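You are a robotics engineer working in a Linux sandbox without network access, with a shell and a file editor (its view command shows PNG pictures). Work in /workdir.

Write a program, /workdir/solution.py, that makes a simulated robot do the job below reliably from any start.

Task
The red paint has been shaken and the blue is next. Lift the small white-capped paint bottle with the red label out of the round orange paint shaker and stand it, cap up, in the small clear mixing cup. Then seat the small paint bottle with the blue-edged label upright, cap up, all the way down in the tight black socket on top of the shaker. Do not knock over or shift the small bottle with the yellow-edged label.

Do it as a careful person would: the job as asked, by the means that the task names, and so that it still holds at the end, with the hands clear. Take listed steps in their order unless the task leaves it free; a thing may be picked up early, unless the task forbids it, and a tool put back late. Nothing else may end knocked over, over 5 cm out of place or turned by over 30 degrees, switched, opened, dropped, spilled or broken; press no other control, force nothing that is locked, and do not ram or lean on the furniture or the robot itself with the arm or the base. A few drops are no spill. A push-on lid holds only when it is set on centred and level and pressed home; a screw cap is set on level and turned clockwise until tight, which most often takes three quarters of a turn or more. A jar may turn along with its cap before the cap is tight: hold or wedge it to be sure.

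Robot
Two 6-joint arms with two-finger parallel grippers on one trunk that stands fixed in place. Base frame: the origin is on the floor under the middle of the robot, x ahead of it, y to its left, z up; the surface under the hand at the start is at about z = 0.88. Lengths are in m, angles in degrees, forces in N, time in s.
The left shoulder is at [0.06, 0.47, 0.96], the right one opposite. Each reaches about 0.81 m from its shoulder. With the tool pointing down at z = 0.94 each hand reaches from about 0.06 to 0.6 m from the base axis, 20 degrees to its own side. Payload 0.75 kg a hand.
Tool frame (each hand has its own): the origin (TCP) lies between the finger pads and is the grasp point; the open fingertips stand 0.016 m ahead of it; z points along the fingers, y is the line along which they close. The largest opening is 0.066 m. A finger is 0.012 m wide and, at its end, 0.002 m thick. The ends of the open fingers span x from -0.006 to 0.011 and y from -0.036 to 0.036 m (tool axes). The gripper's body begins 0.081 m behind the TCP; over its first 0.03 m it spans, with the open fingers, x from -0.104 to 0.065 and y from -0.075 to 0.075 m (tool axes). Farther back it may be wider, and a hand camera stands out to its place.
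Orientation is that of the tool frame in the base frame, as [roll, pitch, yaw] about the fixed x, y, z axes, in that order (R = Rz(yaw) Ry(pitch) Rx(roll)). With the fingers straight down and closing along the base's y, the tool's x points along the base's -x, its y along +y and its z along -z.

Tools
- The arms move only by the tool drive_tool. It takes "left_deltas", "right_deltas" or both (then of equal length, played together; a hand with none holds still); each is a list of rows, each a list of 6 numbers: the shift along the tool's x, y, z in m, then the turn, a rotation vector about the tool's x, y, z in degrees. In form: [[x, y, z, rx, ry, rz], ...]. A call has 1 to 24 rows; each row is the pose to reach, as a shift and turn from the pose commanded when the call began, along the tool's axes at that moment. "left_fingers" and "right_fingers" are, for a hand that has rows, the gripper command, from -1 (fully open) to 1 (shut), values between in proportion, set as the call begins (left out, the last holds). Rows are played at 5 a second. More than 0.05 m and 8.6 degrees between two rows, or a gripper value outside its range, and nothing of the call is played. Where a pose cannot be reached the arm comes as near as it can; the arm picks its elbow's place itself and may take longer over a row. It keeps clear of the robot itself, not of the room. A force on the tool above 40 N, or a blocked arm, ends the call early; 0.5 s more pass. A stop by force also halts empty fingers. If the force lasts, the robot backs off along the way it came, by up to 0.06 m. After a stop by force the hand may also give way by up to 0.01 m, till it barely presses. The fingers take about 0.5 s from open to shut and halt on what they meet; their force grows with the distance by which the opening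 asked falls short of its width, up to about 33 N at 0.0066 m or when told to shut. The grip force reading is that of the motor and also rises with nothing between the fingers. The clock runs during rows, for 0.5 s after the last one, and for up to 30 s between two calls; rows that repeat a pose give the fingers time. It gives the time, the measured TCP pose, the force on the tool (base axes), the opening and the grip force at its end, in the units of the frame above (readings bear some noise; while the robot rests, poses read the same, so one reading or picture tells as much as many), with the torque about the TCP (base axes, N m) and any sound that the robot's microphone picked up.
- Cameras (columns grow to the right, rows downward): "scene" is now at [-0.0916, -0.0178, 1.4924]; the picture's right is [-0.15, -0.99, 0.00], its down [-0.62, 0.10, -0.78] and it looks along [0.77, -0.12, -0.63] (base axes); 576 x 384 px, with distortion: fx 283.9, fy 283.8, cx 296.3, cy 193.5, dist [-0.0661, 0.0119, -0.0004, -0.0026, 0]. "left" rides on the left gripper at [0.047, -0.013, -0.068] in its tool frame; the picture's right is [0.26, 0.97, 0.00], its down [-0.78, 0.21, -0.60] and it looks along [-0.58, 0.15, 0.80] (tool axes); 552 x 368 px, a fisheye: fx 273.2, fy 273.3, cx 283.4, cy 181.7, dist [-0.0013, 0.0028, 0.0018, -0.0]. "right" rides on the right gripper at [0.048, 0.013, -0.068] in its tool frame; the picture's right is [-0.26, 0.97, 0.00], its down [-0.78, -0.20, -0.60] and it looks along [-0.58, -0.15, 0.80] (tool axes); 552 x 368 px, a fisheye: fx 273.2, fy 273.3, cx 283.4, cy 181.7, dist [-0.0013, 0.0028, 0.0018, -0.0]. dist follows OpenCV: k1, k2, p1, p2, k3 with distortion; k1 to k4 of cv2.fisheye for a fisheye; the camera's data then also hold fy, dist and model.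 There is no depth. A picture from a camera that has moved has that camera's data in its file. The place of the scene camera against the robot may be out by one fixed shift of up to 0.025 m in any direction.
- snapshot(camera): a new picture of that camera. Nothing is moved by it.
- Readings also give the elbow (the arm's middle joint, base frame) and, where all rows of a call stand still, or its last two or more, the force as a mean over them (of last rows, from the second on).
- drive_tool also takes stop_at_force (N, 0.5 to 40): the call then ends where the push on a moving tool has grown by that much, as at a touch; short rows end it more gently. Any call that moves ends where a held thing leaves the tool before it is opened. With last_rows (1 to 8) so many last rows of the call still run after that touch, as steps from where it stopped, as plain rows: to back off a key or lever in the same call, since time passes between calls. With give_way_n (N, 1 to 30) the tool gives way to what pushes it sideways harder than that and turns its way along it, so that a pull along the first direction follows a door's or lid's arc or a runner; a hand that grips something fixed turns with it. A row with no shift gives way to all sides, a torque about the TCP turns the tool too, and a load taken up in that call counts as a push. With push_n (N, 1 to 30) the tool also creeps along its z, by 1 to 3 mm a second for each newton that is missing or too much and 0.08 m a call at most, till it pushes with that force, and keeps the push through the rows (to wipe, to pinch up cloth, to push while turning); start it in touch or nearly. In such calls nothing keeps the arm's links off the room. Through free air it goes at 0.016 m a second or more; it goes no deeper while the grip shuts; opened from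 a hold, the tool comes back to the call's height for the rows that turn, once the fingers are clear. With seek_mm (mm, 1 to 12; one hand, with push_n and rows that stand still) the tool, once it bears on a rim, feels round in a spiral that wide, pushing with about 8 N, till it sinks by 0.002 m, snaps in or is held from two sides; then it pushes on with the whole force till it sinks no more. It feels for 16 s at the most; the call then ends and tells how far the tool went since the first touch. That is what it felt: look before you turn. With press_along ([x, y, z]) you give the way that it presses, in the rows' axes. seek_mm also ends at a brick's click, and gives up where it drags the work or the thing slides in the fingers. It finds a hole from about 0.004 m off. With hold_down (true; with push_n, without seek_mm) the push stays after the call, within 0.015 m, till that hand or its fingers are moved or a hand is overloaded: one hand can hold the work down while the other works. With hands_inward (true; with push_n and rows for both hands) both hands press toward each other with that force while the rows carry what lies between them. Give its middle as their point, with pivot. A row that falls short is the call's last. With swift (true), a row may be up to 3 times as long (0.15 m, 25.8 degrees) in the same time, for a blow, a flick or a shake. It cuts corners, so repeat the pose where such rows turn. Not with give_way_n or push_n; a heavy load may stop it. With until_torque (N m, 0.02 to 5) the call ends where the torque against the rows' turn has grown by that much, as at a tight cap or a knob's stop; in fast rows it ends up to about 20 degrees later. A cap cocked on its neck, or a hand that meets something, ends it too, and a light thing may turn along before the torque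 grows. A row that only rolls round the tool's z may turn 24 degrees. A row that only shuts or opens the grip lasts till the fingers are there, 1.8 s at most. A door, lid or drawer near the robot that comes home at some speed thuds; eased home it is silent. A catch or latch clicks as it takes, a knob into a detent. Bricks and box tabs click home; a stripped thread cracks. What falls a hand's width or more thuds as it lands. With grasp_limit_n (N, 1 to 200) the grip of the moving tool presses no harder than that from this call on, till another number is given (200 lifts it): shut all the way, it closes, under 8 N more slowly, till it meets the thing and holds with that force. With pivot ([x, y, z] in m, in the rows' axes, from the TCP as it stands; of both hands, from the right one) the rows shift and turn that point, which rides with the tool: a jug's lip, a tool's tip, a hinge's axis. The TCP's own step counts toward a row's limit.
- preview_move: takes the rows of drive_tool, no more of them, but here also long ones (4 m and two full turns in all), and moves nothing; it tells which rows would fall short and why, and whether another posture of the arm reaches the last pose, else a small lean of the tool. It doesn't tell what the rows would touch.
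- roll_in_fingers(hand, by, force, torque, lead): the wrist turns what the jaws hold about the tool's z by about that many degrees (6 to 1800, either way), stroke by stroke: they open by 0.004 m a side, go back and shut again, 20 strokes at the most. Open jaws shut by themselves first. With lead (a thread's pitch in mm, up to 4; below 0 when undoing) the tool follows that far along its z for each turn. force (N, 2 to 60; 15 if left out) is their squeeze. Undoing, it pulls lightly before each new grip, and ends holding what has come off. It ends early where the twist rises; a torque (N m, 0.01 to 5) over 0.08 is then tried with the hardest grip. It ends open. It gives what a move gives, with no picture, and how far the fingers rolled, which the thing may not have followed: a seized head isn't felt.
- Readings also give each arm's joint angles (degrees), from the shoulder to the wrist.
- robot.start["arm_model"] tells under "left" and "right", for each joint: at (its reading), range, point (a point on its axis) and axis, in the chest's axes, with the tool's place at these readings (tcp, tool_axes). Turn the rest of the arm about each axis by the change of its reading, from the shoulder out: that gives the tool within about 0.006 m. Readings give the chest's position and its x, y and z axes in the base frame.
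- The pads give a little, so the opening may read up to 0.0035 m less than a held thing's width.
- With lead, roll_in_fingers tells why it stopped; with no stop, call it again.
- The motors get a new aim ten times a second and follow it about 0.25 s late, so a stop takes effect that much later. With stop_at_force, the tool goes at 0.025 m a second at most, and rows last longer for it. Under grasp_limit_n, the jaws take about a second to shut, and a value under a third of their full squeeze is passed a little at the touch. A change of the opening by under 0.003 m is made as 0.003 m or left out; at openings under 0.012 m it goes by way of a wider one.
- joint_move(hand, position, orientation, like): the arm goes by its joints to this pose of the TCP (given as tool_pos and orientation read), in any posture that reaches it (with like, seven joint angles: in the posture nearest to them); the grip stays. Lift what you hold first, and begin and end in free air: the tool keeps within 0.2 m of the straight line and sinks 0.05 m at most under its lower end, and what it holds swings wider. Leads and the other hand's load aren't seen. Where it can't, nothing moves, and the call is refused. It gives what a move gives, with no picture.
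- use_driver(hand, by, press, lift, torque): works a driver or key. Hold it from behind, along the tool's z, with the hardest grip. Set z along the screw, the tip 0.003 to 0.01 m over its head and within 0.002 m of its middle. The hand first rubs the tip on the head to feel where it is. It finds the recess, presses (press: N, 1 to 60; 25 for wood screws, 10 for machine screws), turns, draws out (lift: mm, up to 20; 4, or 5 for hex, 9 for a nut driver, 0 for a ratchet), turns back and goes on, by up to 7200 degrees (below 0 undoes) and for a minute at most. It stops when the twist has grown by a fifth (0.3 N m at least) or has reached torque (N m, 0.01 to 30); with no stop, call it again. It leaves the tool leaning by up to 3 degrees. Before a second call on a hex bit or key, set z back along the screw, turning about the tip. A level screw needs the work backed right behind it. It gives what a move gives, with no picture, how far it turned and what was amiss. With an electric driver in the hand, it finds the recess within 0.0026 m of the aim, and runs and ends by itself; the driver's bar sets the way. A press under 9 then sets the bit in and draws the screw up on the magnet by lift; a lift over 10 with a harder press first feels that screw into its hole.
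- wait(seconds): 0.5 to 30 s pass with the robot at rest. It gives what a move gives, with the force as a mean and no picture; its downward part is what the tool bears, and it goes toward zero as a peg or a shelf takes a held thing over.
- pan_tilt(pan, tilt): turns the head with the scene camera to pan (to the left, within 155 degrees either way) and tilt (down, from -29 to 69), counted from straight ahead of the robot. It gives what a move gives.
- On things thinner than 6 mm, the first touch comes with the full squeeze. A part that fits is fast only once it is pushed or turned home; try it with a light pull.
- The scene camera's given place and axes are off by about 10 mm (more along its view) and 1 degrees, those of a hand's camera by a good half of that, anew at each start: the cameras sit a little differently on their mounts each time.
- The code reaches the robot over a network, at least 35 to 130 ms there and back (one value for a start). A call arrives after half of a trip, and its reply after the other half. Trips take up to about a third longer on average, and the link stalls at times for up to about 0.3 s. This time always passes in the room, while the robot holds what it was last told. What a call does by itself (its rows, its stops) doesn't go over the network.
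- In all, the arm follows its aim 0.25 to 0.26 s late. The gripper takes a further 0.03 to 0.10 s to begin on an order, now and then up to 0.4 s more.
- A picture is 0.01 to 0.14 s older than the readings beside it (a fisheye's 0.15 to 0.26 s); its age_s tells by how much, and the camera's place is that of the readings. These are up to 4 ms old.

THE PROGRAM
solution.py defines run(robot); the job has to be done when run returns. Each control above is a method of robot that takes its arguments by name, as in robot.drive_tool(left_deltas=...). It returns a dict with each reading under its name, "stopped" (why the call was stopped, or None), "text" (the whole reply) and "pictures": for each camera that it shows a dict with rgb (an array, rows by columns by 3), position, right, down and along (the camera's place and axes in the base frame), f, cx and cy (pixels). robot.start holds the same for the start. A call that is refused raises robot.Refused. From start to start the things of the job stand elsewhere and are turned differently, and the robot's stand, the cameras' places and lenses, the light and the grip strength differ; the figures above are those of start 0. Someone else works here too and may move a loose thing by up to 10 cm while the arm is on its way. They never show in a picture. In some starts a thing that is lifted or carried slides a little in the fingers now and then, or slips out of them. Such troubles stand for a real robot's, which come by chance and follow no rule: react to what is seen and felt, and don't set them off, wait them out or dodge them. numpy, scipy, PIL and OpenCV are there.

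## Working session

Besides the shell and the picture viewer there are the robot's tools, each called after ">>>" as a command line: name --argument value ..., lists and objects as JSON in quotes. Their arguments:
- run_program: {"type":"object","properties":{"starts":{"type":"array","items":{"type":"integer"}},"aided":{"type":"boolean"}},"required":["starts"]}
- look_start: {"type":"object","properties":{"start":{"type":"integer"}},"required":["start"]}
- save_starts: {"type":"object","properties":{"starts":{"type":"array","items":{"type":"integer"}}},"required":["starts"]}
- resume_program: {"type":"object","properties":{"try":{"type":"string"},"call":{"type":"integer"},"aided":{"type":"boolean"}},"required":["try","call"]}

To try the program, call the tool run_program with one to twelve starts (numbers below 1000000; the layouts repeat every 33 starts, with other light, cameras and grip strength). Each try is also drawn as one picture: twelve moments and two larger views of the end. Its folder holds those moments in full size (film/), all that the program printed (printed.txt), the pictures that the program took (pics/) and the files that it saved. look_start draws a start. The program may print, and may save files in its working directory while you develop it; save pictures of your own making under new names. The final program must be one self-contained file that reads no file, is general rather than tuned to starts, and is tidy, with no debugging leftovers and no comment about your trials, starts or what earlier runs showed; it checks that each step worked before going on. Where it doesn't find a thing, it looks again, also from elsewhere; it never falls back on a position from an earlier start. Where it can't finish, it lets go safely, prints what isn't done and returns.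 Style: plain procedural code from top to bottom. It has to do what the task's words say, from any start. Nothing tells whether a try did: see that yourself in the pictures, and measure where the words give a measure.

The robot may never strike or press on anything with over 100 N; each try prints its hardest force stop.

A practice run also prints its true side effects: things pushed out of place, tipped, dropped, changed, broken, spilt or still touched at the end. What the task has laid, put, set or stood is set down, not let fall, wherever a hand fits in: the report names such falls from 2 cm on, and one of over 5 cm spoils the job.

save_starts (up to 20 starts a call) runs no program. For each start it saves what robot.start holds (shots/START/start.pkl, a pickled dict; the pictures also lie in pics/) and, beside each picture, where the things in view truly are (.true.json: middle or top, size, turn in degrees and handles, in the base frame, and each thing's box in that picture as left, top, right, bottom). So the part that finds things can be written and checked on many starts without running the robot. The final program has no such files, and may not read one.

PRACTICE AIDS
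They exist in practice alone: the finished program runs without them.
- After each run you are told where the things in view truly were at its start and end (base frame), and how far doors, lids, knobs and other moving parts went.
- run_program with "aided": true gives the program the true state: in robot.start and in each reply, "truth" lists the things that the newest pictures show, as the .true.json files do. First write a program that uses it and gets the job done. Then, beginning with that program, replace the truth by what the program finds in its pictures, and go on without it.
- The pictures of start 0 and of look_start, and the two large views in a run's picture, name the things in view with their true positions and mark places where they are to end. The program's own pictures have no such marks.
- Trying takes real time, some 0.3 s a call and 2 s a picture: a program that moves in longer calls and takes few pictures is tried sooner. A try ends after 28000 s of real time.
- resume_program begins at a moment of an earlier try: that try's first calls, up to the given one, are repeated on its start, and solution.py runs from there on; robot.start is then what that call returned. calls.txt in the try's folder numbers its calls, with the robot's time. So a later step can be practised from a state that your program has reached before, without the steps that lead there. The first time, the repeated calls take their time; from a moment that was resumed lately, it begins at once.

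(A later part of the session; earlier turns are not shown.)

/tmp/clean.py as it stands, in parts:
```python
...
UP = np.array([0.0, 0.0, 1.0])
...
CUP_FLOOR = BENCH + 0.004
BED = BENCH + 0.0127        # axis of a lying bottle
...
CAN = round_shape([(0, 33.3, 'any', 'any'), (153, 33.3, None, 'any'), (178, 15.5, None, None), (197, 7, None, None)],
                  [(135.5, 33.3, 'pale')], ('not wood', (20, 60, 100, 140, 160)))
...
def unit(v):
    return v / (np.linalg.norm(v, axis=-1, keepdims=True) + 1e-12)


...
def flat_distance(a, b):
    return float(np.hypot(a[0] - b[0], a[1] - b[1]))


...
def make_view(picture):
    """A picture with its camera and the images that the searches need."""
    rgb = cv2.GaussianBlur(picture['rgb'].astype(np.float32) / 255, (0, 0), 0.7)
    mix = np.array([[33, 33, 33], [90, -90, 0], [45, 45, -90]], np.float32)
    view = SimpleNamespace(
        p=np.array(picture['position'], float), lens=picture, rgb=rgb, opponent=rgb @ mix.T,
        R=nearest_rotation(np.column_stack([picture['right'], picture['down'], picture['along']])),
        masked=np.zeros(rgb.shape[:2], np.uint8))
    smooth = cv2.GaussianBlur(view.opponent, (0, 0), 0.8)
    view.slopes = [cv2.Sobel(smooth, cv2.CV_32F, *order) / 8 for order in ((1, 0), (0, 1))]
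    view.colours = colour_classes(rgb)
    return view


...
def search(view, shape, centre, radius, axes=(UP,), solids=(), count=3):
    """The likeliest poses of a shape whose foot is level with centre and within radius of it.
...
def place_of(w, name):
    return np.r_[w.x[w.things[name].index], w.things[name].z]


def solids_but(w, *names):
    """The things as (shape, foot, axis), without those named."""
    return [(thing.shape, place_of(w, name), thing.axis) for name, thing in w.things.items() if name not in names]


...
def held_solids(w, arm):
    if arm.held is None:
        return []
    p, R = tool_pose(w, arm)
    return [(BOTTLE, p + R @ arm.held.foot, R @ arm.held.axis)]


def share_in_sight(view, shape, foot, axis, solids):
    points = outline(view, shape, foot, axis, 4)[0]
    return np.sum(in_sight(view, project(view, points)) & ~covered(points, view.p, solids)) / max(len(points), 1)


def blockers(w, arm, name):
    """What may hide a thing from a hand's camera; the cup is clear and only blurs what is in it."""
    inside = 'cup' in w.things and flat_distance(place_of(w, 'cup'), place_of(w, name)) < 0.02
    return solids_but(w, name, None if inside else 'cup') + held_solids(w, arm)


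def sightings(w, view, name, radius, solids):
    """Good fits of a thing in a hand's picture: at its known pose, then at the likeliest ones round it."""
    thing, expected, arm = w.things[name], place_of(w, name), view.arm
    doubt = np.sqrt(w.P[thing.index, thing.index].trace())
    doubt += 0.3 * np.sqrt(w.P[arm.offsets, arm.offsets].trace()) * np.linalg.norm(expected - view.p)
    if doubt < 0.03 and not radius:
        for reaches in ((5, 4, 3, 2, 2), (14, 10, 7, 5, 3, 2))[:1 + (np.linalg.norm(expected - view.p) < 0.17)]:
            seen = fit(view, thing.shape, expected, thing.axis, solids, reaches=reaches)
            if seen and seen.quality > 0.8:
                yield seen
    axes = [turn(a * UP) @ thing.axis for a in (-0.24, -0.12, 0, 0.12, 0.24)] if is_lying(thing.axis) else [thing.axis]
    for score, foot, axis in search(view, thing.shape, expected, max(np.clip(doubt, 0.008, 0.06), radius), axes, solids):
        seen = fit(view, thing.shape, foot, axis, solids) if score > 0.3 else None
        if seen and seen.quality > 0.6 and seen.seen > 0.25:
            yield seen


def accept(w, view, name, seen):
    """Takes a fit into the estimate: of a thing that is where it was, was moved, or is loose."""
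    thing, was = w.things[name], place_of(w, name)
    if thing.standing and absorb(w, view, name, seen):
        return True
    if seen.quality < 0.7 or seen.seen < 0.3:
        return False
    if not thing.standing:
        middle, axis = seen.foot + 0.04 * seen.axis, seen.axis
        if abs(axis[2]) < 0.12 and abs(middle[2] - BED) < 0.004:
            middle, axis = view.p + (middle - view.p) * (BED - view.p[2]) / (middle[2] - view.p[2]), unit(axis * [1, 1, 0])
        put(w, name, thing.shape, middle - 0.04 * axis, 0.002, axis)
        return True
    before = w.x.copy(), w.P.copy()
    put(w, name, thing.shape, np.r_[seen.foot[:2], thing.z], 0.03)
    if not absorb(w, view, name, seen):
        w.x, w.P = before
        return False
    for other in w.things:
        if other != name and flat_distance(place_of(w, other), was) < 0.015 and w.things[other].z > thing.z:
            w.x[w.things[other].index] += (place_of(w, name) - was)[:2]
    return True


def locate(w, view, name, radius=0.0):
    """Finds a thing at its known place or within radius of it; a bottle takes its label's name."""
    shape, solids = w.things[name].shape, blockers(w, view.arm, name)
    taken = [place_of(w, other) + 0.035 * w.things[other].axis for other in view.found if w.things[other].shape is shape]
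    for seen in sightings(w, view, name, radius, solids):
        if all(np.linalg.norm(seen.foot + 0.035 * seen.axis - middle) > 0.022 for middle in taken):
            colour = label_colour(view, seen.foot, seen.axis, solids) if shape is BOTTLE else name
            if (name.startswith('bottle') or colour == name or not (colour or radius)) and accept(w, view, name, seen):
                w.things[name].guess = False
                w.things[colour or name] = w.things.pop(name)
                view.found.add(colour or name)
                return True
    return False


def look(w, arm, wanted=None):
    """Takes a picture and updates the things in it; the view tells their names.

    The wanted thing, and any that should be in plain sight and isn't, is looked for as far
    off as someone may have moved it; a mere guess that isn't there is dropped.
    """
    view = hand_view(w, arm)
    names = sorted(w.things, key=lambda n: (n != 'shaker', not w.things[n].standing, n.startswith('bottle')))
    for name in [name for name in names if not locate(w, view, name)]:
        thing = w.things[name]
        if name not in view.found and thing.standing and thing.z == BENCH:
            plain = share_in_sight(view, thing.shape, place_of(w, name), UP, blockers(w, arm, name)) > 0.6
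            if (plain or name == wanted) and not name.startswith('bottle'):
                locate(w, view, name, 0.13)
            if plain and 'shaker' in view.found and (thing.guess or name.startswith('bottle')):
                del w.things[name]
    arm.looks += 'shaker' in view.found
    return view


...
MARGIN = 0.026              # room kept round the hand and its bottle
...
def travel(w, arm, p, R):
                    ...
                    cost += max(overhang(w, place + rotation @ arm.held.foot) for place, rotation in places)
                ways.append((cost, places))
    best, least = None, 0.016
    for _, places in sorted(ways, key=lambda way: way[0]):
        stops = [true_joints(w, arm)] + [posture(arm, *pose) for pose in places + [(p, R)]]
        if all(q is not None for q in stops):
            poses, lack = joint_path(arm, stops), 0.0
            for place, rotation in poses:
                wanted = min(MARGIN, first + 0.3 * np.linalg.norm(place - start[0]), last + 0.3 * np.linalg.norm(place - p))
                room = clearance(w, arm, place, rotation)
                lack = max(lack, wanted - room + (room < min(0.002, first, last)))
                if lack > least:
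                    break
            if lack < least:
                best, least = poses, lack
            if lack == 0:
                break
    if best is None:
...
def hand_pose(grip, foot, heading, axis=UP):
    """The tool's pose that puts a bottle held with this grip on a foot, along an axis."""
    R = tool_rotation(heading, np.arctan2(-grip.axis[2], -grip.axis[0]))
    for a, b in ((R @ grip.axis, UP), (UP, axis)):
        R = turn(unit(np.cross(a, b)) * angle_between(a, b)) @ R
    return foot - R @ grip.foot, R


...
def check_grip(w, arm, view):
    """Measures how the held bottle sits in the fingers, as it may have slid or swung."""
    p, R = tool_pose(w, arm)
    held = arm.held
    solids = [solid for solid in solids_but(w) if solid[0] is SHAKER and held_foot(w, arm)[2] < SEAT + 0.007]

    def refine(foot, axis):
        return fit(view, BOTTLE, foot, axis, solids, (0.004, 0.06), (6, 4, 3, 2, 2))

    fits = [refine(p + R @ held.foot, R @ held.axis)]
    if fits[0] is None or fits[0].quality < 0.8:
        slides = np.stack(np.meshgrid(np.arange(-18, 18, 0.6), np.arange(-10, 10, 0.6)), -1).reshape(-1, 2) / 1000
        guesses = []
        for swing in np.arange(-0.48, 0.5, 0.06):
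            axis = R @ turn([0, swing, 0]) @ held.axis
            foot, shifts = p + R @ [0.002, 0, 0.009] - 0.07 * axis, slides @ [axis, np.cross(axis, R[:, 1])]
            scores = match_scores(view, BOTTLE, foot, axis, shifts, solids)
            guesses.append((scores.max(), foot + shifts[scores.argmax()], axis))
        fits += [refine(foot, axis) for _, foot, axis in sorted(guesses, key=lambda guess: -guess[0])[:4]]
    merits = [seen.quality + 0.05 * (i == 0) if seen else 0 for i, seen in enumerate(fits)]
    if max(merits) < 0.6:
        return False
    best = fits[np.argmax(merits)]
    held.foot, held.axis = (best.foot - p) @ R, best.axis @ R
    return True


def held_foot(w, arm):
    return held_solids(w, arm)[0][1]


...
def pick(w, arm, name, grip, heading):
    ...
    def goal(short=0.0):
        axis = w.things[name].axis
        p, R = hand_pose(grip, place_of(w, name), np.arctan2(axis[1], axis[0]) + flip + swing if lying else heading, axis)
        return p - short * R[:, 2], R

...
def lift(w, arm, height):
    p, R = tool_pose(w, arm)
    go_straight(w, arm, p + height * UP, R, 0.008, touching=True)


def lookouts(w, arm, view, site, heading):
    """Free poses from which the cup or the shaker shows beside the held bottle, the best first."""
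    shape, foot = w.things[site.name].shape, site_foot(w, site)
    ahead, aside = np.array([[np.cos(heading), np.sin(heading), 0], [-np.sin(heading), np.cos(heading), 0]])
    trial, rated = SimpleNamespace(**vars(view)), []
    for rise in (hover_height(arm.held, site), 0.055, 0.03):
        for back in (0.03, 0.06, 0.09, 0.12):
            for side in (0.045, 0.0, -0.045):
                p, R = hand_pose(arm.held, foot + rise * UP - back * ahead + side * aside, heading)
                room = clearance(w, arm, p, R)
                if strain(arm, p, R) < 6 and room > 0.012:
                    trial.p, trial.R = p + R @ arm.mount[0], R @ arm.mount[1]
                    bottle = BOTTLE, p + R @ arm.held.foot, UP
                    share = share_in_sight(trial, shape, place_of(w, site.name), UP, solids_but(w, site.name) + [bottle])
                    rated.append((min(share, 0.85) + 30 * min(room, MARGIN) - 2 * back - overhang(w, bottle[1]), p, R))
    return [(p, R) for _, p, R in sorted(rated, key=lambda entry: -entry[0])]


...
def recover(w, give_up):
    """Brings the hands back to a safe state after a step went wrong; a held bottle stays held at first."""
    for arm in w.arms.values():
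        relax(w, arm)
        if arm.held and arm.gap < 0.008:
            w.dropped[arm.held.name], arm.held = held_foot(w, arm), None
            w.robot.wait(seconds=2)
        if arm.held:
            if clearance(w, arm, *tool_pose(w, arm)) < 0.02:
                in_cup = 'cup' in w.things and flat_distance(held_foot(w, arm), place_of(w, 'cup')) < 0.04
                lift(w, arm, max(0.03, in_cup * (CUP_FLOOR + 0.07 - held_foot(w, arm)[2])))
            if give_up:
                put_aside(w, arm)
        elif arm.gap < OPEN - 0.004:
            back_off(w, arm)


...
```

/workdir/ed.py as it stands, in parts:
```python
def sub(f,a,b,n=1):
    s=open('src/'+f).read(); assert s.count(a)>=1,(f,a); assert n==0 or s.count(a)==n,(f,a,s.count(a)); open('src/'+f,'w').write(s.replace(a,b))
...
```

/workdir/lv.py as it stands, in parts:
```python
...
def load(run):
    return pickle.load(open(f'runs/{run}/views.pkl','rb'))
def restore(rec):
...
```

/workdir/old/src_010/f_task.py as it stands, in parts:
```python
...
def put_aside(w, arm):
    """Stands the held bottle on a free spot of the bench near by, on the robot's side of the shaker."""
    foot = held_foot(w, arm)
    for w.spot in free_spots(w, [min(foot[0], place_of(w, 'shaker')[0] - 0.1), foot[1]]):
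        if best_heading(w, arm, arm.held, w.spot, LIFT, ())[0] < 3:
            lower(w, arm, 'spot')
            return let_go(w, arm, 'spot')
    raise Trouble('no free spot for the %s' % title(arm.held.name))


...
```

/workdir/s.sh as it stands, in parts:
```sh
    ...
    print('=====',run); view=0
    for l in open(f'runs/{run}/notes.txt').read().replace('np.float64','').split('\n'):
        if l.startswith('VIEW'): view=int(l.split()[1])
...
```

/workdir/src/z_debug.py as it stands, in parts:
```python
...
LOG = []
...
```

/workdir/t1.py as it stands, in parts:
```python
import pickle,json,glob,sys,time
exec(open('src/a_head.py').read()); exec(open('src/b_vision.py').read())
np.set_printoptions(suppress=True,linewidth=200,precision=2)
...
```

View /workdir/v/m1.png

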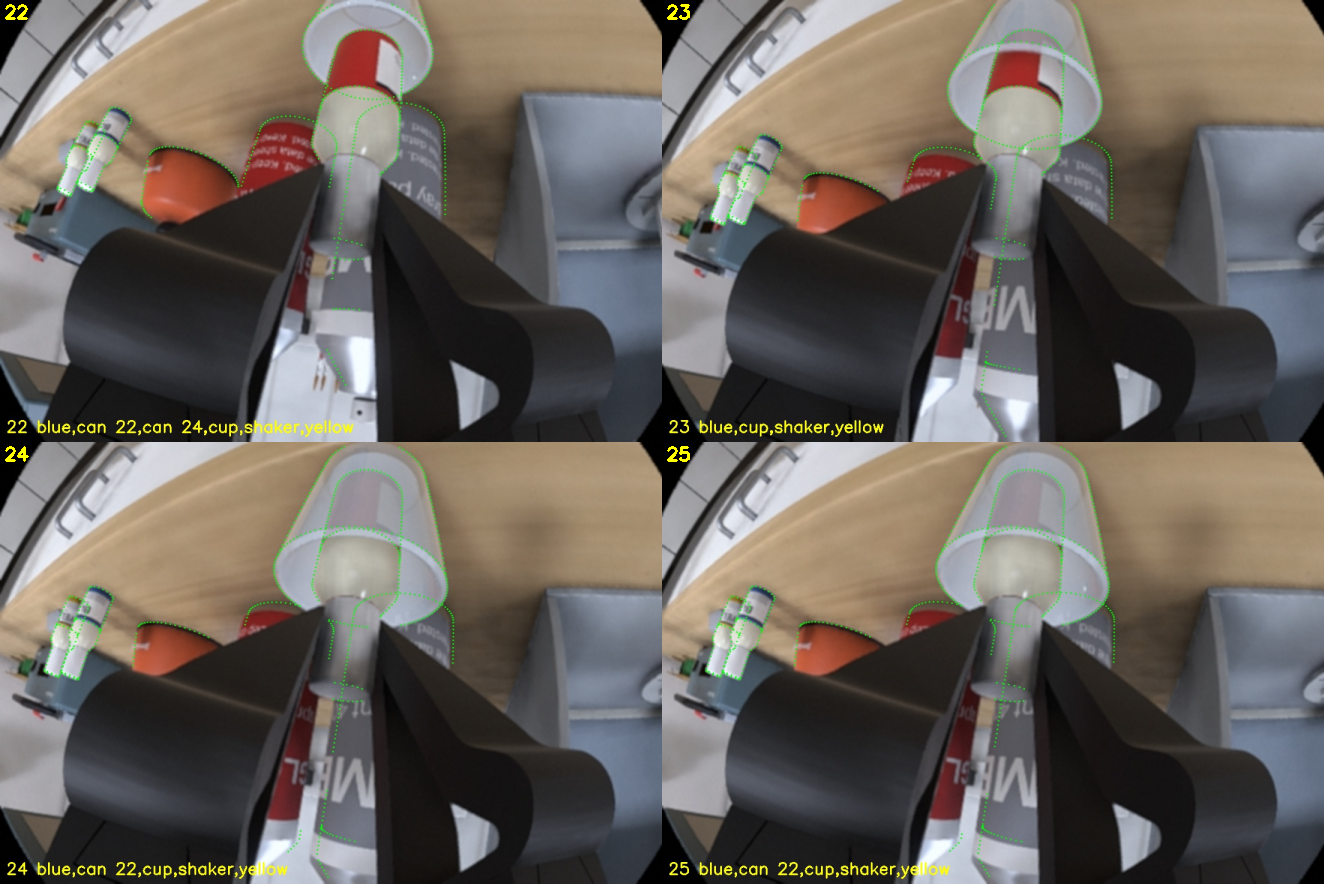

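```bash
cd /workdir && cat lv.py ed.py; grep -h "^## held\|^## grip not" runs/022_start1{00,01,15,23,24}/notes.txt | sed 's/np.float64//g' | cut -c1-190 | awk '{$1=$1};1' | grep -v "0\.9[0-9]* *\] *\[" | head -40
```

```text
import pickle,sys,copy,numpy as np,cv2
exec(open('solution.py').read())
np.set_printoptions(suppress=True,linewidth=200)
def load(run):
    return pickle.load(open(f'runs/{run}/views.pkl','rb'))
def restore(rec):
    s=copy.deepcopy(rec['w'])
    w=SimpleNamespace(x=s["x"],P=s["P"],arms={},things={},bench=None,set_down=set(),dropped={},misses=[])
    for h,a in s['arms'].items():
        a['held']=a['held'] and SimpleNamespace(**a['held']); w.arms[h]=SimpleNamespace(**a)
    for n,t in s['things'].items():
        t['shape']=globals()[t['shape']]; t.setdefault('guess',False); w.things[n]=SimpleNamespace(**t)
    arm=w.arms[rec['hand']]
    view=make_view(rec['pic']); view.arm=arm; view.found=set(); view.p,view.R=camera_pose(arm,w.x); mask_fingers(w,arm,view)
    return w,view
def sub(f,a,b,n=1):
    s=open('src/'+f).read(); assert s.count(a)>=1,(f,a); assert n==0 or s.count(a)==n,(f,a,s.count(a)); open('src/'+f,'w').write(s.replace(a,b))
def cut(f,a,b,new):
    s=open('src/'+f).read(); i=s.index(a); j=s.index(b,i) if b else len(s); open('src/'+f,'w').write(s[:i]+new+s[j:])
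## held [36.8 -0.3 62.8] d [-0.4 -0. 0.3] [57.9 0.4] q [0.92] world [ 0.4294 -0.02 0.8997] [-0.3 -0.3]
## held [36.8 -0.4 62.7] d [ 0. -0.1 -0. ] [57.9 0.5] q [0.9] world [ 0.4298 -0.0188 0.8897] [-0.1 -0.1]
## held [36.9 -0.4 62.7] d [ 0. -0. -0.] [57.8 0.5] q [0.9] world [ 0.4322 -0.0192 0.8802] [-0.6 -0.1]
## grip not seen [(0.5821637426900585), (0.543859649122807), (0.4069767441860465), (0.5193370165745856), (0.3968253968253968)]
## grip not seen [(0.5617647058823529), (0.5117647058823529), (0.4470588235294118), (0.4797687861271676), (0.3736842105263158)]
## grip not seen [(0.55), (0.5058823529411764), (0.46703296703296704), (0.49122807017543857), (0.4124293785310734)]
## grip not seen [(0.573529411764706), (0.5176470588235295), (0.4644808743169399), (0.5263157894736842), (0.5085714285714286)]
## held [36.3 -0.1 61.5] d [0.1 0. 0. ] [57.4 -0.2] q [0.98] world [0.3974 0.0722 0.8869] [ 0.6 -0.7]
## held [36.3 -0.1 61.5] d [-0. 0.1 -0. ] [57.4 -0.3] q [0.97] world [0.4012 0.0696 0.8811] [-0.2 0. ]
## held [30.3 -0.6 62.9] d [ 0.2 -0.2 0.2] [61.7 0.4] q [0.64 0.59 0.49 0.41 0.52] world [0.3944 0.1553 0.8843] [-0.1 0.1]
## held [34.2 -0.1 61.2] d [-0. 0. 0.] [58.3 0.1] q [0.9] world [ 0.4581 -0.019 0.889 ] [ 0.3 -0.2]
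## held [34.3 -0.2 61.1] d [ 0.1 -0.2 -0.1] [58. 0.3] q [0.83 0.78 0.78 0.54 0.5 ] world [ 0.4616 -0.0191 0.8802] [-0.4 -0.1]
## grip not seen [(0.5528248587570622), (0.5170454545454546), (0.45664739884393063), (0.536723163841808), (0.4508670520231214)]
## grip not seen [(0.5641242937853108), (0.5084745762711864), (0.5084745762711864), (0.43023255813953487), (0.4411764705882353)]
## grip not seen [(0.5641242937853108), (0.5084745762711864), (0.519774011299435), (0.44508670520231214), (0.4269005847953216)]
## held [41.6 0.2 59.2] d [ 0.5 -0.7 -0.3] [51.7 0.1] q [0.62 0.56 0.58 0.45 0.43] world [0.417 0.1539 0.8849] [1.5 1. ]
## held [48.5 -0.8 49.7] d [ 0.7 -0.3 -0.5] [39.4 1.1] q [0.68 0.61 0.63 0.45 0.35] world [0.3529 0.2078 0.8846] [1. 0.7]
## held [48.9 0.4 63.3] d [ 0.1 0.1 -0.2] [49. -0.5] q [0.92] world [0.397 0.0686 0.8937] [ 0.2 -0. ]
## held [48.8 0.2 63.4] d [-0.1 -0.2 0.1] [49.1 -0.2] q [0.92] world [0.4006 0.0724 0.8915] [-0.2 -0.2]
## held [32.2 0.7 62.9] d [ 1.1 0.1 -0.4] [60.1 -0.5] q [0.68 0.64 0.62 0.6 0.46] world [0.3937 0.1649 0.884 ] [ 1. -0.5]
## held [48.9 -0. 63.5] d [-0.5 -0.5 0.1] [50.9 0.1] q [0.98] world [0.4301 0.0393 0.895 ] [-1.2 -0.5]
## held [49. 0. 63.5] d [ 0.1 0.1 -0. ] [50.8 0. ] q [0.98] world [0.4293 0.0394 0.8888] [0.1 0.2]
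## held [48.9 -0.1 63.7] d [-0. -0.1 0.2] [50.8 0.1] q [0.92] world [0.4314 0.0411 0.8803] [-0.2 -0.2]
## held [32.9 0. 63.9] d [ 0.2 -0.2 0.1] [59.6 -0. ] q [0.65 0.59 0.61 0.58 0.6 ] world [0.4042 0.1663 0.8838] [0.3 0.2]
```

```bash
cd /workdir && python3 - <<'P'
from ed import *
sub('d_estimate.py', '''def blockers(w, arm, name):
    """What may hide a thing from a hand's camera; the cup is clear and only blurs what is in it."""
    inside = 'cup' in w.things and flat_distance(place_of(w, 'cup'), place_of(w, name)) < 0.02
    return solids_but(w, name, None if inside else 'cup') + held_solids(w, arm)
''', '''def at_cup(w, point):
    return 'cup' in w.things and flat_distance(point, place_of(w, 'cup')) < 0.03


def blockers(w, arm, name):
    """What may hide a thing from a hand's camera; the cup is clear and only blurs what is in it."""
    return solids_but(w, name, None if at_cup(w, place_of(w, name)) else 'cup') + held_solids(w, arm)
''')
sub('f_task.py', '''                in_cup = 'cup' in w.things and flat_distance(held_foot(w, arm), place_of(w, 'cup')) < 0.04
                lift(w, arm, max(0.03, in_cup * (CUP_FLOOR + 0.07 - held_foot(w, arm)[2])))
''', '''                foot = held_foot(w, arm)
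                lift(w, arm, max(0.03, at_cup(w, foot) * (CUP_FLOOR + 0.07 - foot[2])))
''')
sub('f_task.py', '''    if max(merits) < 0.6:
''', '''    if max(merits) < (0.45 if at_cup(w, held_foot(w, arm)) else 0.6):       # the cup's wall dims the outline
''')
sub('d_estimate.py', '''        w.x, w.P = before
        return False
''', '''        w.x, w.P = before
        return thing.shape is CAN       # a can only has to be kept clear of, so a rough fit will do
''')
sub('d_estimate.py', '''                locate(w, view, name, 0.13)
''', '''                locate(w, view, name, 0.04 if thing.shape is CAN else 0.13)
''')
sub('d_estimate.py', '''    The wanted thing, and any that should be in plain sight and isn't, is looked for as far
    off as someone may have moved it; a mere guess that isn't there is dropped.
''', '''    The wanted thing, and any that should be in plain sight and isn't, is looked for farther
    off, as someone may have moved it; a mere guess that isn't there is dropped.
''')
# long lines
sub('d_estimate.py', '''    for score, foot, axis in search(view, thing.shape, expected, max(np.clip(doubt, 0.008, 0.06), radius), axes, solids):
''', '''    radius = max(np.clip(doubt, 0.008, 0.06), radius)
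    for score, foot, axis in search(view, thing.shape, expected, radius, axes, solids):
''')
sub('d_estimate.py', '''            middle, axis = view.p + (middle - view.p) * (BED - view.p[2]) / (middle[2] - view.p[2]), unit(axis * [1, 1, 0])
''', '''            middle = view.p + (middle - view.p) * (BED - view.p[2]) / (middle[2] - view.p[2])
            axis = unit(axis * [1, 1, 0])
''')
sub('d_estimate.py', '''    taken = [place_of(w, other) + 0.035 * w.things[other].axis for other in view.found if w.things[other].shape is shape]
''', '''    taken = [place_of(w, key) + 0.035 * w.things[key].axis for key in view.found if w.things[key].shape is shape]
''')
sub('e_plan.py', '''                wanted = min(MARGIN, first + 0.3 * np.linalg.norm(place - start[0]), last + 0.3 * np.linalg.norm(place - p))
''', '''                gone, to_go = np.linalg.norm(place - start[0]), np.linalg.norm(place - p)
                wanted = min(MARGIN, first + 0.3 * gone, last + 0.3 * to_go)
''')
sub('f_task.py', '''        p, R = hand_pose(grip, place_of(w, name), np.arctan2(axis[1], axis[0]) + flip + swing if lying else heading, axis)
''', '''        ahead = np.arctan2(axis[1], axis[0]) + flip + swing if lying else heading
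        p, R = hand_pose(grip, place_of(w, name), ahead, axis)
''')
sub('f_task.py', '''                    share = share_in_sight(trial, shape, place_of(w, site.name), UP, solids_but(w, site.name) + [bottle])
''', '''                    solids = solids_but(w, site.name) + [bottle]
                    share = share_in_sight(trial, shape, place_of(w, site.name), UP, solids)
''')
sub('b_vision.py', '''lens=picture, rgb=rgb, opponent''', '''lens=picture, opponent''')
P
grep -n "view\.rgb\|\.rgb" src/*.py | head; python3 final.py /tmp/clean.py; bash mk.sh; grep -h "MOVED" runs/02[0-2]_start*/notes.txt | awk '{print $3}' | sort | uniq -c; grep -H "MOVED" runs/020_start*/notes.txt | head -30
```

```text
undefined set() lines 1577
unused attrs set()
      7 can
      4 cup
runs/020_start27182/notes.txt:## MOVED cup [1. 6. 0.]
```

```bash
cd /workdir && nproc && cat > t11.py <<'P'
import glob, sys
from multiprocessing import Pool
exec(open('lv.py').read())
debug_save = lambda *a: None
debug_view = lambda *a: None
def job(run):
    global hand_view
    out = []
    for i, rec in enumerate(load(run)[:6]):
        w, view = restore(rec)
        cans = [n for n in w.things if n.startswith('can')]
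        was = {n: place_of(w, n) - place_of(w, 'shaker') for n in cans}
        for n in cans: w.things[n].guess = True
        hand_view = lambda w, arm: view
        LOG.clear(); look(w, view.arm)
        for n in cans:
            now = place_of(w, n) - place_of(w, 'shaker') if n in w.things else None
            err = lambda p: min(flat_distance(p, q) for q in ((-.03, .155), (-.03, .24)))
            out.append((run, i + 1, n, err(was[n]), None if now is None else err(now), n in view.found))
    return out
runs = [r.split('/')[1] for r in sorted(glob.glob('runs/02[02]_start*'))]
with Pool(4) as p: R = sum(p.map(job, runs), [])
print(len(R), 'found', np.mean([r[5] for r in R]))
for r in R:
    if r[4] is None or r[4] > 0.015: print(r)
P
export OMP_NUM_THREADS=1 OPENBLAS_NUM_THREADS=1; time python3 t11.py
```

```text
2
300 found 0.66
('020_start1000', 1, 'can 22', 0.016816230087660484, 0.016816230087660484, False)
('020_start1000', 1, 'can 26', 0.09011254911148416, 0.09011254911148416, False)
('020_start1000', 1, 'can 28', 0.35439336558587786, 0.354393365585878, False)
('020_start1000', 2, 'can 26', 0.09011254911148416, 0.09011254911148416, False)
('020_start1000', 2, 'can 28', 0.35439336558587786, 0.35439336558587786, False)
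('020_start1000', 3, 'can 28', 0.35439336558587786, 0.35439336558587786, False)
('020_start1000', 3, 'can 26', 0.08982533261527638, 0.08924623595768322, False)
('020_start1000', 4, 'can 28', 0.3543933655858779, 0.35439336558587786, False)
('020_start1000', 4, 'can 26', 0.0928552155591474, 0.09480838068082832, True)
('020_start1000', 5, 'can 28', 0.3543933655858779, 0.3543933655858779, False)
('020_start1000', 5, 'can 26', 0.09242568770450182, 0.09258724689771769, True)
('020_start1000', 6, 'can 28', 0.3543933655858779, 0.35439336558587786, False)
('020_start1000', 6, 'can 26', 0.09254653645117233, 0.09256216306205438, False)
('020_start12345', 1, 'can 24', 0.09808599886638944, 0.09808599886638944, False)
('020_start12345', 2, 'can 24', 0.09808599886638938, 0.09808599886638938, False)
('020_start12345', 3, 'can 24', 0.09808599886638938, 0.09446707145026333, True)
('020_start12345', 4, 'can 24', 0.09514473402968232, 0.0951167139145071, False)
('020_start12345', 5, 'can 24', 0.09519578030744566, 0.09522895426676974, False)
('020_start12345', 6, 'can 24', 0.09516318173333668, 0.09513649858677314, False)
('020_start2017', 1, 'can 26', 0.10773970147437316, 0.10773970147437316, False)
('020_start2017', 2, 'can 26', 0.10773970147437316, 0.10773970147437316, False)
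('020_start2017', 3, 'can 26', 0.10773970147437316, 0.10773970147437316, False)
('020_start2017', 4, 'can 26', 0.1077397014743731, 0.1077397014743731, False)
('020_start2017', 5, 'can 26', 0.1077397014743731, 0.10773970147437306, False)
('020_start2017', 6, 'can 26', 0.10773970147437316, 0.10773970147437316, False)
('020_start27182', 1, 'can 24', 0.019308847454118785, 0.019308847454118785, False)
('020_start27182', 1, 'can 26', 0.09337288900376846, 0.09337288900376842, False)
('020_start27182', 2, 'can 24', 0.019308847454118785, 0.019308847454118785, False)
('020_start27182', 2, 'can 26', 0.09337288900376839, 0.09337288900376836, False)
('020_start27182', 3, 'can 26', 0.09337288900376842, 0.09337288900376836, False)
('020_start27182', 4, 'can 26', 0.08598573400224226, 0.08529832378908372, False)
('020_start27182', 5, 'can 26', 0.08578385477082992, 0.08561624520240396, False)
('020_start27182', 6, 'can 26', 0.08584311048894022, 0.08570982745875372, False)
('020_start3141', 1, 'can 26', 0.09434633431141047, 0.09434633431141047, False)
('020_start3141', 2, 'can 26', 0.09434633431141047, 0.09434633431141037, False)
('020_start3141', 3, 'can 26', 0.09434633431141047, 0.09434633431141047, False)
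('020_start3141', 4, 'can 26', 0.09311098018408671, 0.09309621712507685, False)
('020_start3141', 5, 'can 26', 0.09310728508297814, 0.09288284300113624, False)
('020_start3141', 6, 'can 26', 0.09316929551343331, 0.09302125134944271, False)
('020_start31415', 1, 'can 26', 0.08081918668459397, 0.08081918668459402, False)
('020_start31415', 2, 'can 26', 0.08081918668459397, 0.09074428013530113, True)
('020_start31415', 3, 'can 26', 0.09100955234192601, 0.09000737190957912, True)
('020_start31415', 4, 'can 24', 0.01184515520822048, 0.015084891223506154, True)
('020_start31415', 4, 'can 26', 0.09292888518124715, 0.09521253439580257, True)
('020_start31415', 5, 'can 26', 0.09264578713344356, 0.09207506758248794, False)
('020_start31415', 6, 'can 26', 0.09330812015511293, 0.09286472772069929, False)
('020_start4242', 1, 'can 26', 0.10116740789989186, 0.10116740789989186, False)
('020_start4242', 2, 'can 26', 0.10116740789989186, 0.10116740789989186, False)
('020_start4242', 3, 'can 26', 0.10116740789989186, 0.1011674078998918, False)
('020_start4242', 4, 'can 26', 0.1063796744208276, 0.10620743881322549, False)
('020_start4242', 5, 'can 26', 0.10629419457231984, 0.10288990749834973, True)
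('020_start4242', 6, 'can 26', 0.10334764690367337, 0.10333567464421911, False)
('020_start5050', 1, 'can 22', 0.017712289990793054, 0.017712289990793054, False)
('020_start5050', 1, 'can 26', 0.11063050877224903, 0.11063050877224903, False)
('020_start5050', 2, 'can 26', 0.11063050877224903, 0.11063050877224899, False)
('020_start5050', 3, 'can 26', 0.11063050877224903, 0.11063050877224899, False)
('020_start5050', 4, 'can 26', 0.11543599220377318, 0.11511159020968104, False)
('020_start5050', 5, 'can 26', 0.11544413266183413, 0.11520382442793065, False)
('020_start5050', 6, 'can 26', 0.11549732010689748, 0.1152260763456982, False)
('020_start6180', 1, 'can 22', 0.01967145851577696, 0.01967145851577696, False)
('020_start6180', 1, 'can 26', 0.10777704284810065, 0.10777704284810065, False)
('020_start6180', 2, 'can 22', 0.01967145851577696, 0.016462814853539107, True)
('020_start6180', 2, 'can 26', 0.10777704284810065, 0.10777704284810065, False)
('020_start6180', 3, 'can 26', 0.10777704284810065, 0.09741961138259442, True)
('020_start6180', 4, 'can 26', 0.10157130487839182, 0.10138126753086514, False)
('020_start6180', 5, 'can 26', 0.10140650181878486, 0.10147730883385489, False)
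('020_start6180', 6, 'can 26', 0.10146803411554045, 0.10157503926380627, False)
('020_start7071', 1, 'can 26', 0.10271294013160419, 0.10271294013160419, False)
('020_start7071', 2, 'can 26', 0.10271294013160413, 0.10271294013160419, False)
('020_start7071', 3, 'can 26', 0.10271294013160413, 0.10271294013160413, False)
('020_start7071', 4, 'can 26', 0.10271294013160413, 0.10271294013160413, False)
('020_start7071', 5, 'can 26', 0.10271294013160413, 0.10271294013160413, False)
('020_start7071', 6, 'can 26', 0.10271294013160413, 0.10271294013160413, False)
('020_start8128', 1, 'can 26', 0.09919042566747939, 0.09919042566747939, False)
('020_start8128', 2, 'can 26', 0.09919042566747939, 0.09919042566747939, False)
('020_start8128', 3, 'can 26', 0.10475408453193803, None, False)
('020_start8128', 4, 'can 26', 0.10729362759140187, 0.10452815751003872, True)
('020_start8128', 5, 'can 26', 0.10515853124505113, 0.10512848267886937, False)
('020_start8128', 6, 'can 26', 0.10196737316107164, 0.10196795728749014, False)
('020_start9973', 1, 'can 22', 0.018820088529735986, 0.018820088529735986, False)
('020_start9973', 2, 'can 22', 0.018820088529735986, 0.015337142857483766, True)
('020_start9973', 3, 'can 22', 0.015053841383232047, 0.015175741472458266, True)
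('020_start9973', 4, 'can 22', 0.014770377807367606, 0.029794398940673924, True)
('020_start9973', 5, 'can 22', 0.018411900694960313, 0.022778249964688566, True)
('020_start9973', 6, 'can 22', 0.020255197136270373, 0.02404909286196476, True)
('022_start101', 3, 'can 22', 0.12842459190381914, 0.12698671474332132, False)
('022_start101', 4, 'can 22', 0.12698671474332132, 0.12716808747702252, False)
('022_start101', 5, 'can 22', 0.12716808747702252, 0.12691587935971607, False)
('022_start101', 5, 'can 24', 0.0078711956129981, None, False)
('022_start101', 6, 'can 22', 0.12710130423585023, 0.12679074229887288, False)
('022_start129', 1, 'can 24', 0.018092200152280923, 0.018092200152280923, False)
('022_start129', 2, 'can 24', 0.018092200152280923, 0.017419253656516677, True)
('022_start129', 3, 'can 24', 0.017419253656516677, 0.015232930788803126, True)
('022_start63', 1, 'can 22', 0.02905844206764931, 0.02905844206764931, False)
('022_start63', 2, 'can 22', 0.02905844206764931, 0.016907451163212395, True)
real	0m31.432s
user	0m58.644s
sys	0m1.030s
```

```bash
cd /workdir && rm -rf old/src_023 && cp -r src old/src_023 && python3 final.py && python3 - <<'P'
import ast, tokenize
for t in tokenize.generate_tokens(open('solution.py').readline):
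    if t.type == tokenize.COMMENT and '-----' not in t.string: print(t.start[0], t.string)
import re
s=open('solution.py').read()
print(re.findall(r'\n{4,}', s), re.findall(r'print\(.*', s))
P
sed -n '/^def accept/,/^def scene_view/p' solution.py; sed -n '/^def check_grip/,/^def pick/p' solution.py; tail -50 solution.py
```

```text
undefined set() lines 1577
unused attrs set()
15 # floor of the shaker's socket
17 # axis of a lying bottle
45 # Edges of a finger near its tip, in the tool frame, with y counted outward from the pad.
218 # normals as (up, out)
374 # the third reading is no joint
375 # how far each joint rests beyond its aim
376 # and how far it trails when it turns
378 # the upper arm's lean at a reading of zero
434 # the left arm mirrors the right
567 # One Kalman filter holds each arm's joint offsets and camera turn, and where the things stand.
569 # the grid of the bench's map, along x and y
570 # how far handles and switches stand out of an appliance
571 # the height of the small things that have no model
773 # a can only has to be kept clear of, so a rough fit will do
860 # room kept round the hand and its bottle
862 # widths of a bottle
863 # Balls (x, y, z, radius) round a finger, with y counted outward from its pad, and round the hand.
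868 # Where a bottle is left: the floor, the rim's height over it, the heights at which the hand
869 # stops to look, and the way the bottle points.
1279 # the cup's wall dims the outline
[] ["print('Setback:', trouble)", "print('Setback:', trouble)", "print('Not done: the %s is not in the %s.' % (title(name), site.name))"]
def accept(w, view, name, seen):
    """Takes a fit into the estimate: of a thing that is where it was, was moved, or is loose."""
    thing, was = w.things[name], place_of(w, name)
    if thing.standing and absorb(w, view, name, seen):
        return True
    if seen.quality < 0.7 or seen.seen < 0.3:
        return False
    if not thing.standing:
        middle, axis = seen.foot + 0.04 * seen.axis, seen.axis
        if abs(axis[2]) < 0.12 and abs(middle[2] - BED) < 0.004:
            middle = view.p + (middle - view.p) * (BED - view.p[2]) / (middle[2] - view.p[2])
            axis = unit(axis * [1, 1, 0])
        put(w, name, thing.shape, middle - 0.04 * axis, 0.002, axis)
        return True
    before = w.x.copy(), w.P.copy()
    put(w, name, thing.shape, np.r_[seen.foot[:2], thing.z], 0.03)
    if not absorb(w, view, name, seen):
        w.x, w.P = before
        return thing.shape is CAN       # a can only has to be kept clear of, so a rough fit will do
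    for other in w.things:
        if other != name and flat_distance(place_of(w, other), was) < 0.015 and w.things[other].z > thing.z:
            w.x[w.things[other].index] += (place_of(w, name) - was)[:2]
    return True


def locate(w, view, name, radius=0.0):
    """Finds a thing at its known place or within radius of it; a bottle takes its label's name."""
    shape, solids = w.things[name].shape, blockers(w, view.arm, name)
    taken = [place_of(w, key) + 0.035 * w.things[key].axis for key in view.found if w.things[key].shape is shape]
    for seen in sightings(w, view, name, radius, solids):
        if all(np.linalg.norm(seen.foot + 0.035 * seen.axis - middle) > 0.022 for middle in taken):
            colour = label_colour(view, seen.foot, seen.axis, solids) if shape is BOTTLE else name
            if (name.startswith('bottle') or colour == name or not (colour or radius)) and accept(w, view, name, seen):
                w.things[name].guess = False
                w.things[colour or name] = w.things.pop(name)
                view.found.add(colour or name)
                return True
    return False


def look(w, arm, wanted=None):
    """Takes a picture and updates the things in it; the view tells their names.

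    The wanted thing, and any that should be in plain sight and isn't, is looked for farther
    off, as someone may have moved it; a mere guess that isn't there is dropped.
    """
    view = hand_view(w, arm)
    names = sorted(w.things, key=lambda n: (n != 'shaker', not w.things[n].standing, n.startswith('bottle')))
    for name in [name for name in names if not locate(w, view, name)]:
        thing = w.things[name]
        if name not in view.found and thing.standing and thing.z == BENCH:
            plain = share_in_sight(view, thing.shape, place_of(w, name), UP, blockers(w, arm, name)) > 0.6
            if (plain or name == wanted) and not name.startswith('bottle'):
                locate(w, view, name, 0.04 if thing.shape is CAN else 0.13)
            if plain and 'shaker' in view.found and (thing.guess or name.startswith('bottle')):
                del w.things[name]
    arm.looks += 'shaker' in view.found
    return view


def scene_view(w, pan=0.0, tilt=42.0):
def check_grip(w, arm, view):
    """Measures how the held bottle sits in the fingers, as it may have slid or swung."""
    p, R = tool_pose(w, arm)
    held = arm.held
    solids = [solid for solid in solids_but(w) if solid[0] is SHAKER and held_foot(w, arm)[2] < SEAT + 0.007]

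    def refine(foot, axis):
        return fit(view, BOTTLE, foot, axis, solids, (0.004, 0.06), (6, 4, 3, 2, 2))

    fits = [refine(p + R @ held.foot, R @ held.axis)]
    if fits[0] is None or fits[0].quality < 0.8:
        slides = np.stack(np.meshgrid(np.arange(-18, 18, 0.6), np.arange(-10, 10, 0.6)), -1).reshape(-1, 2) / 1000
        guesses = []
        for swing in np.arange(-0.48, 0.5, 0.06):
            axis = R @ turn([0, swing, 0]) @ held.axis
            foot, shifts = p + R @ [0.002, 0, 0.009] - 0.07 * axis, slides @ [axis, np.cross(axis, R[:, 1])]
            scores = match_scores(view, BOTTLE, foot, axis, shifts, solids)
            guesses.append((scores.max(), foot + shifts[scores.argmax()], axis))
        fits += [refine(foot, axis) for _, foot, axis in sorted(guesses, key=lambda guess: -guess[0])[:4]]
    merits = [seen.quality + 0.05 * (i == 0) if seen else 0 for i, seen in enumerate(fits)]
    if max(merits) < (0.45 if at_cup(w, held_foot(w, arm)) else 0.6):       # the cup's wall dims the outline
        return False
    best = fits[np.argmax(merits)]
    held.foot, held.axis = (best.foot - p) @ R, best.axis @ R
    return True


def held_foot(w, arm):
    return held_solids(w, arm)[0][1]


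def look_holding(w, arm, wanted=None):
    """Looks at the things and at the bottle in the fingers, unless that is only being shifted."""
    for _ in range(2):
        view = look(w, arm, wanted)
        if arm.gap < 0.008:
            raise Trouble('the bottle slipped out of the fingers')
        if not arm.held.stands or check_grip(w, arm, view):
            return view
    raise Trouble('the %s does not show in the fingers' % title(arm.held.name))


def pick(w, arm, name, grip, heading):
    if site is IN_CUP:
        return np.hypot(off[0], off[1]) < 0.013 and tilt < 7
    return np.hypot(off[0], off[1]) < 0.005 and off[2] < 0.003 and tilt < 3.5


def recover(w, give_up):
    """Brings the hands back to a safe state after a step went wrong; a held bottle stays held at first."""
    for arm in w.arms.values():
        relax(w, arm)
        if arm.held and arm.gap < 0.008:
            w.dropped[arm.held.name], arm.held = held_foot(w, arm), None
            w.robot.wait(seconds=2)
        if arm.held:
            if clearance(w, arm, *tool_pose(w, arm)) < 0.02:
                foot = held_foot(w, arm)
                lift(w, arm, max(0.03, at_cup(w, foot) * (CUP_FLOOR + 0.07 - foot[2])))
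            if give_up:
                put_aside(w, arm)
        elif arm.gap < OPEN - 0.004:
            back_off(w, arm)


def run(robot):
    w = make_world(robot)
    for arm in w.arms.values():
        command_present_pose(w, arm, robot.start)
    left_to_do, attempts, failed = list(JOBS), 0, 0
    while left_to_do and attempts < 24 and failed < 5:
        try:
            if failed:
                recover(w, give_up=failed > 1)
            if w.bench is None:
                survey(w)
            if is_placed(w, *left_to_do[0]):
                left_to_do.pop(0)
            else:
                attempts += 1
                transfer(w, *left_to_do[0])
            failed = 0
        except (Trouble, robot.Refused) as trouble:
            print('Setback:', trouble)
            failed += 1
    try:
        recover(w, give_up=True)
        for arm in w.arms.values():
            park(w, arm)
    except (Trouble, robot.Refused) as trouble:
        print('Setback:', trouble)
    for name, site in left_to_do:
        print('Not done: the %s is not in the %s.' % (title(name), site.name))
```

>>> run_program --starts '[5,12]'

```text
start 5: the simulator could not run this start; take another

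start 12: the simulator could not run this start; take another
```

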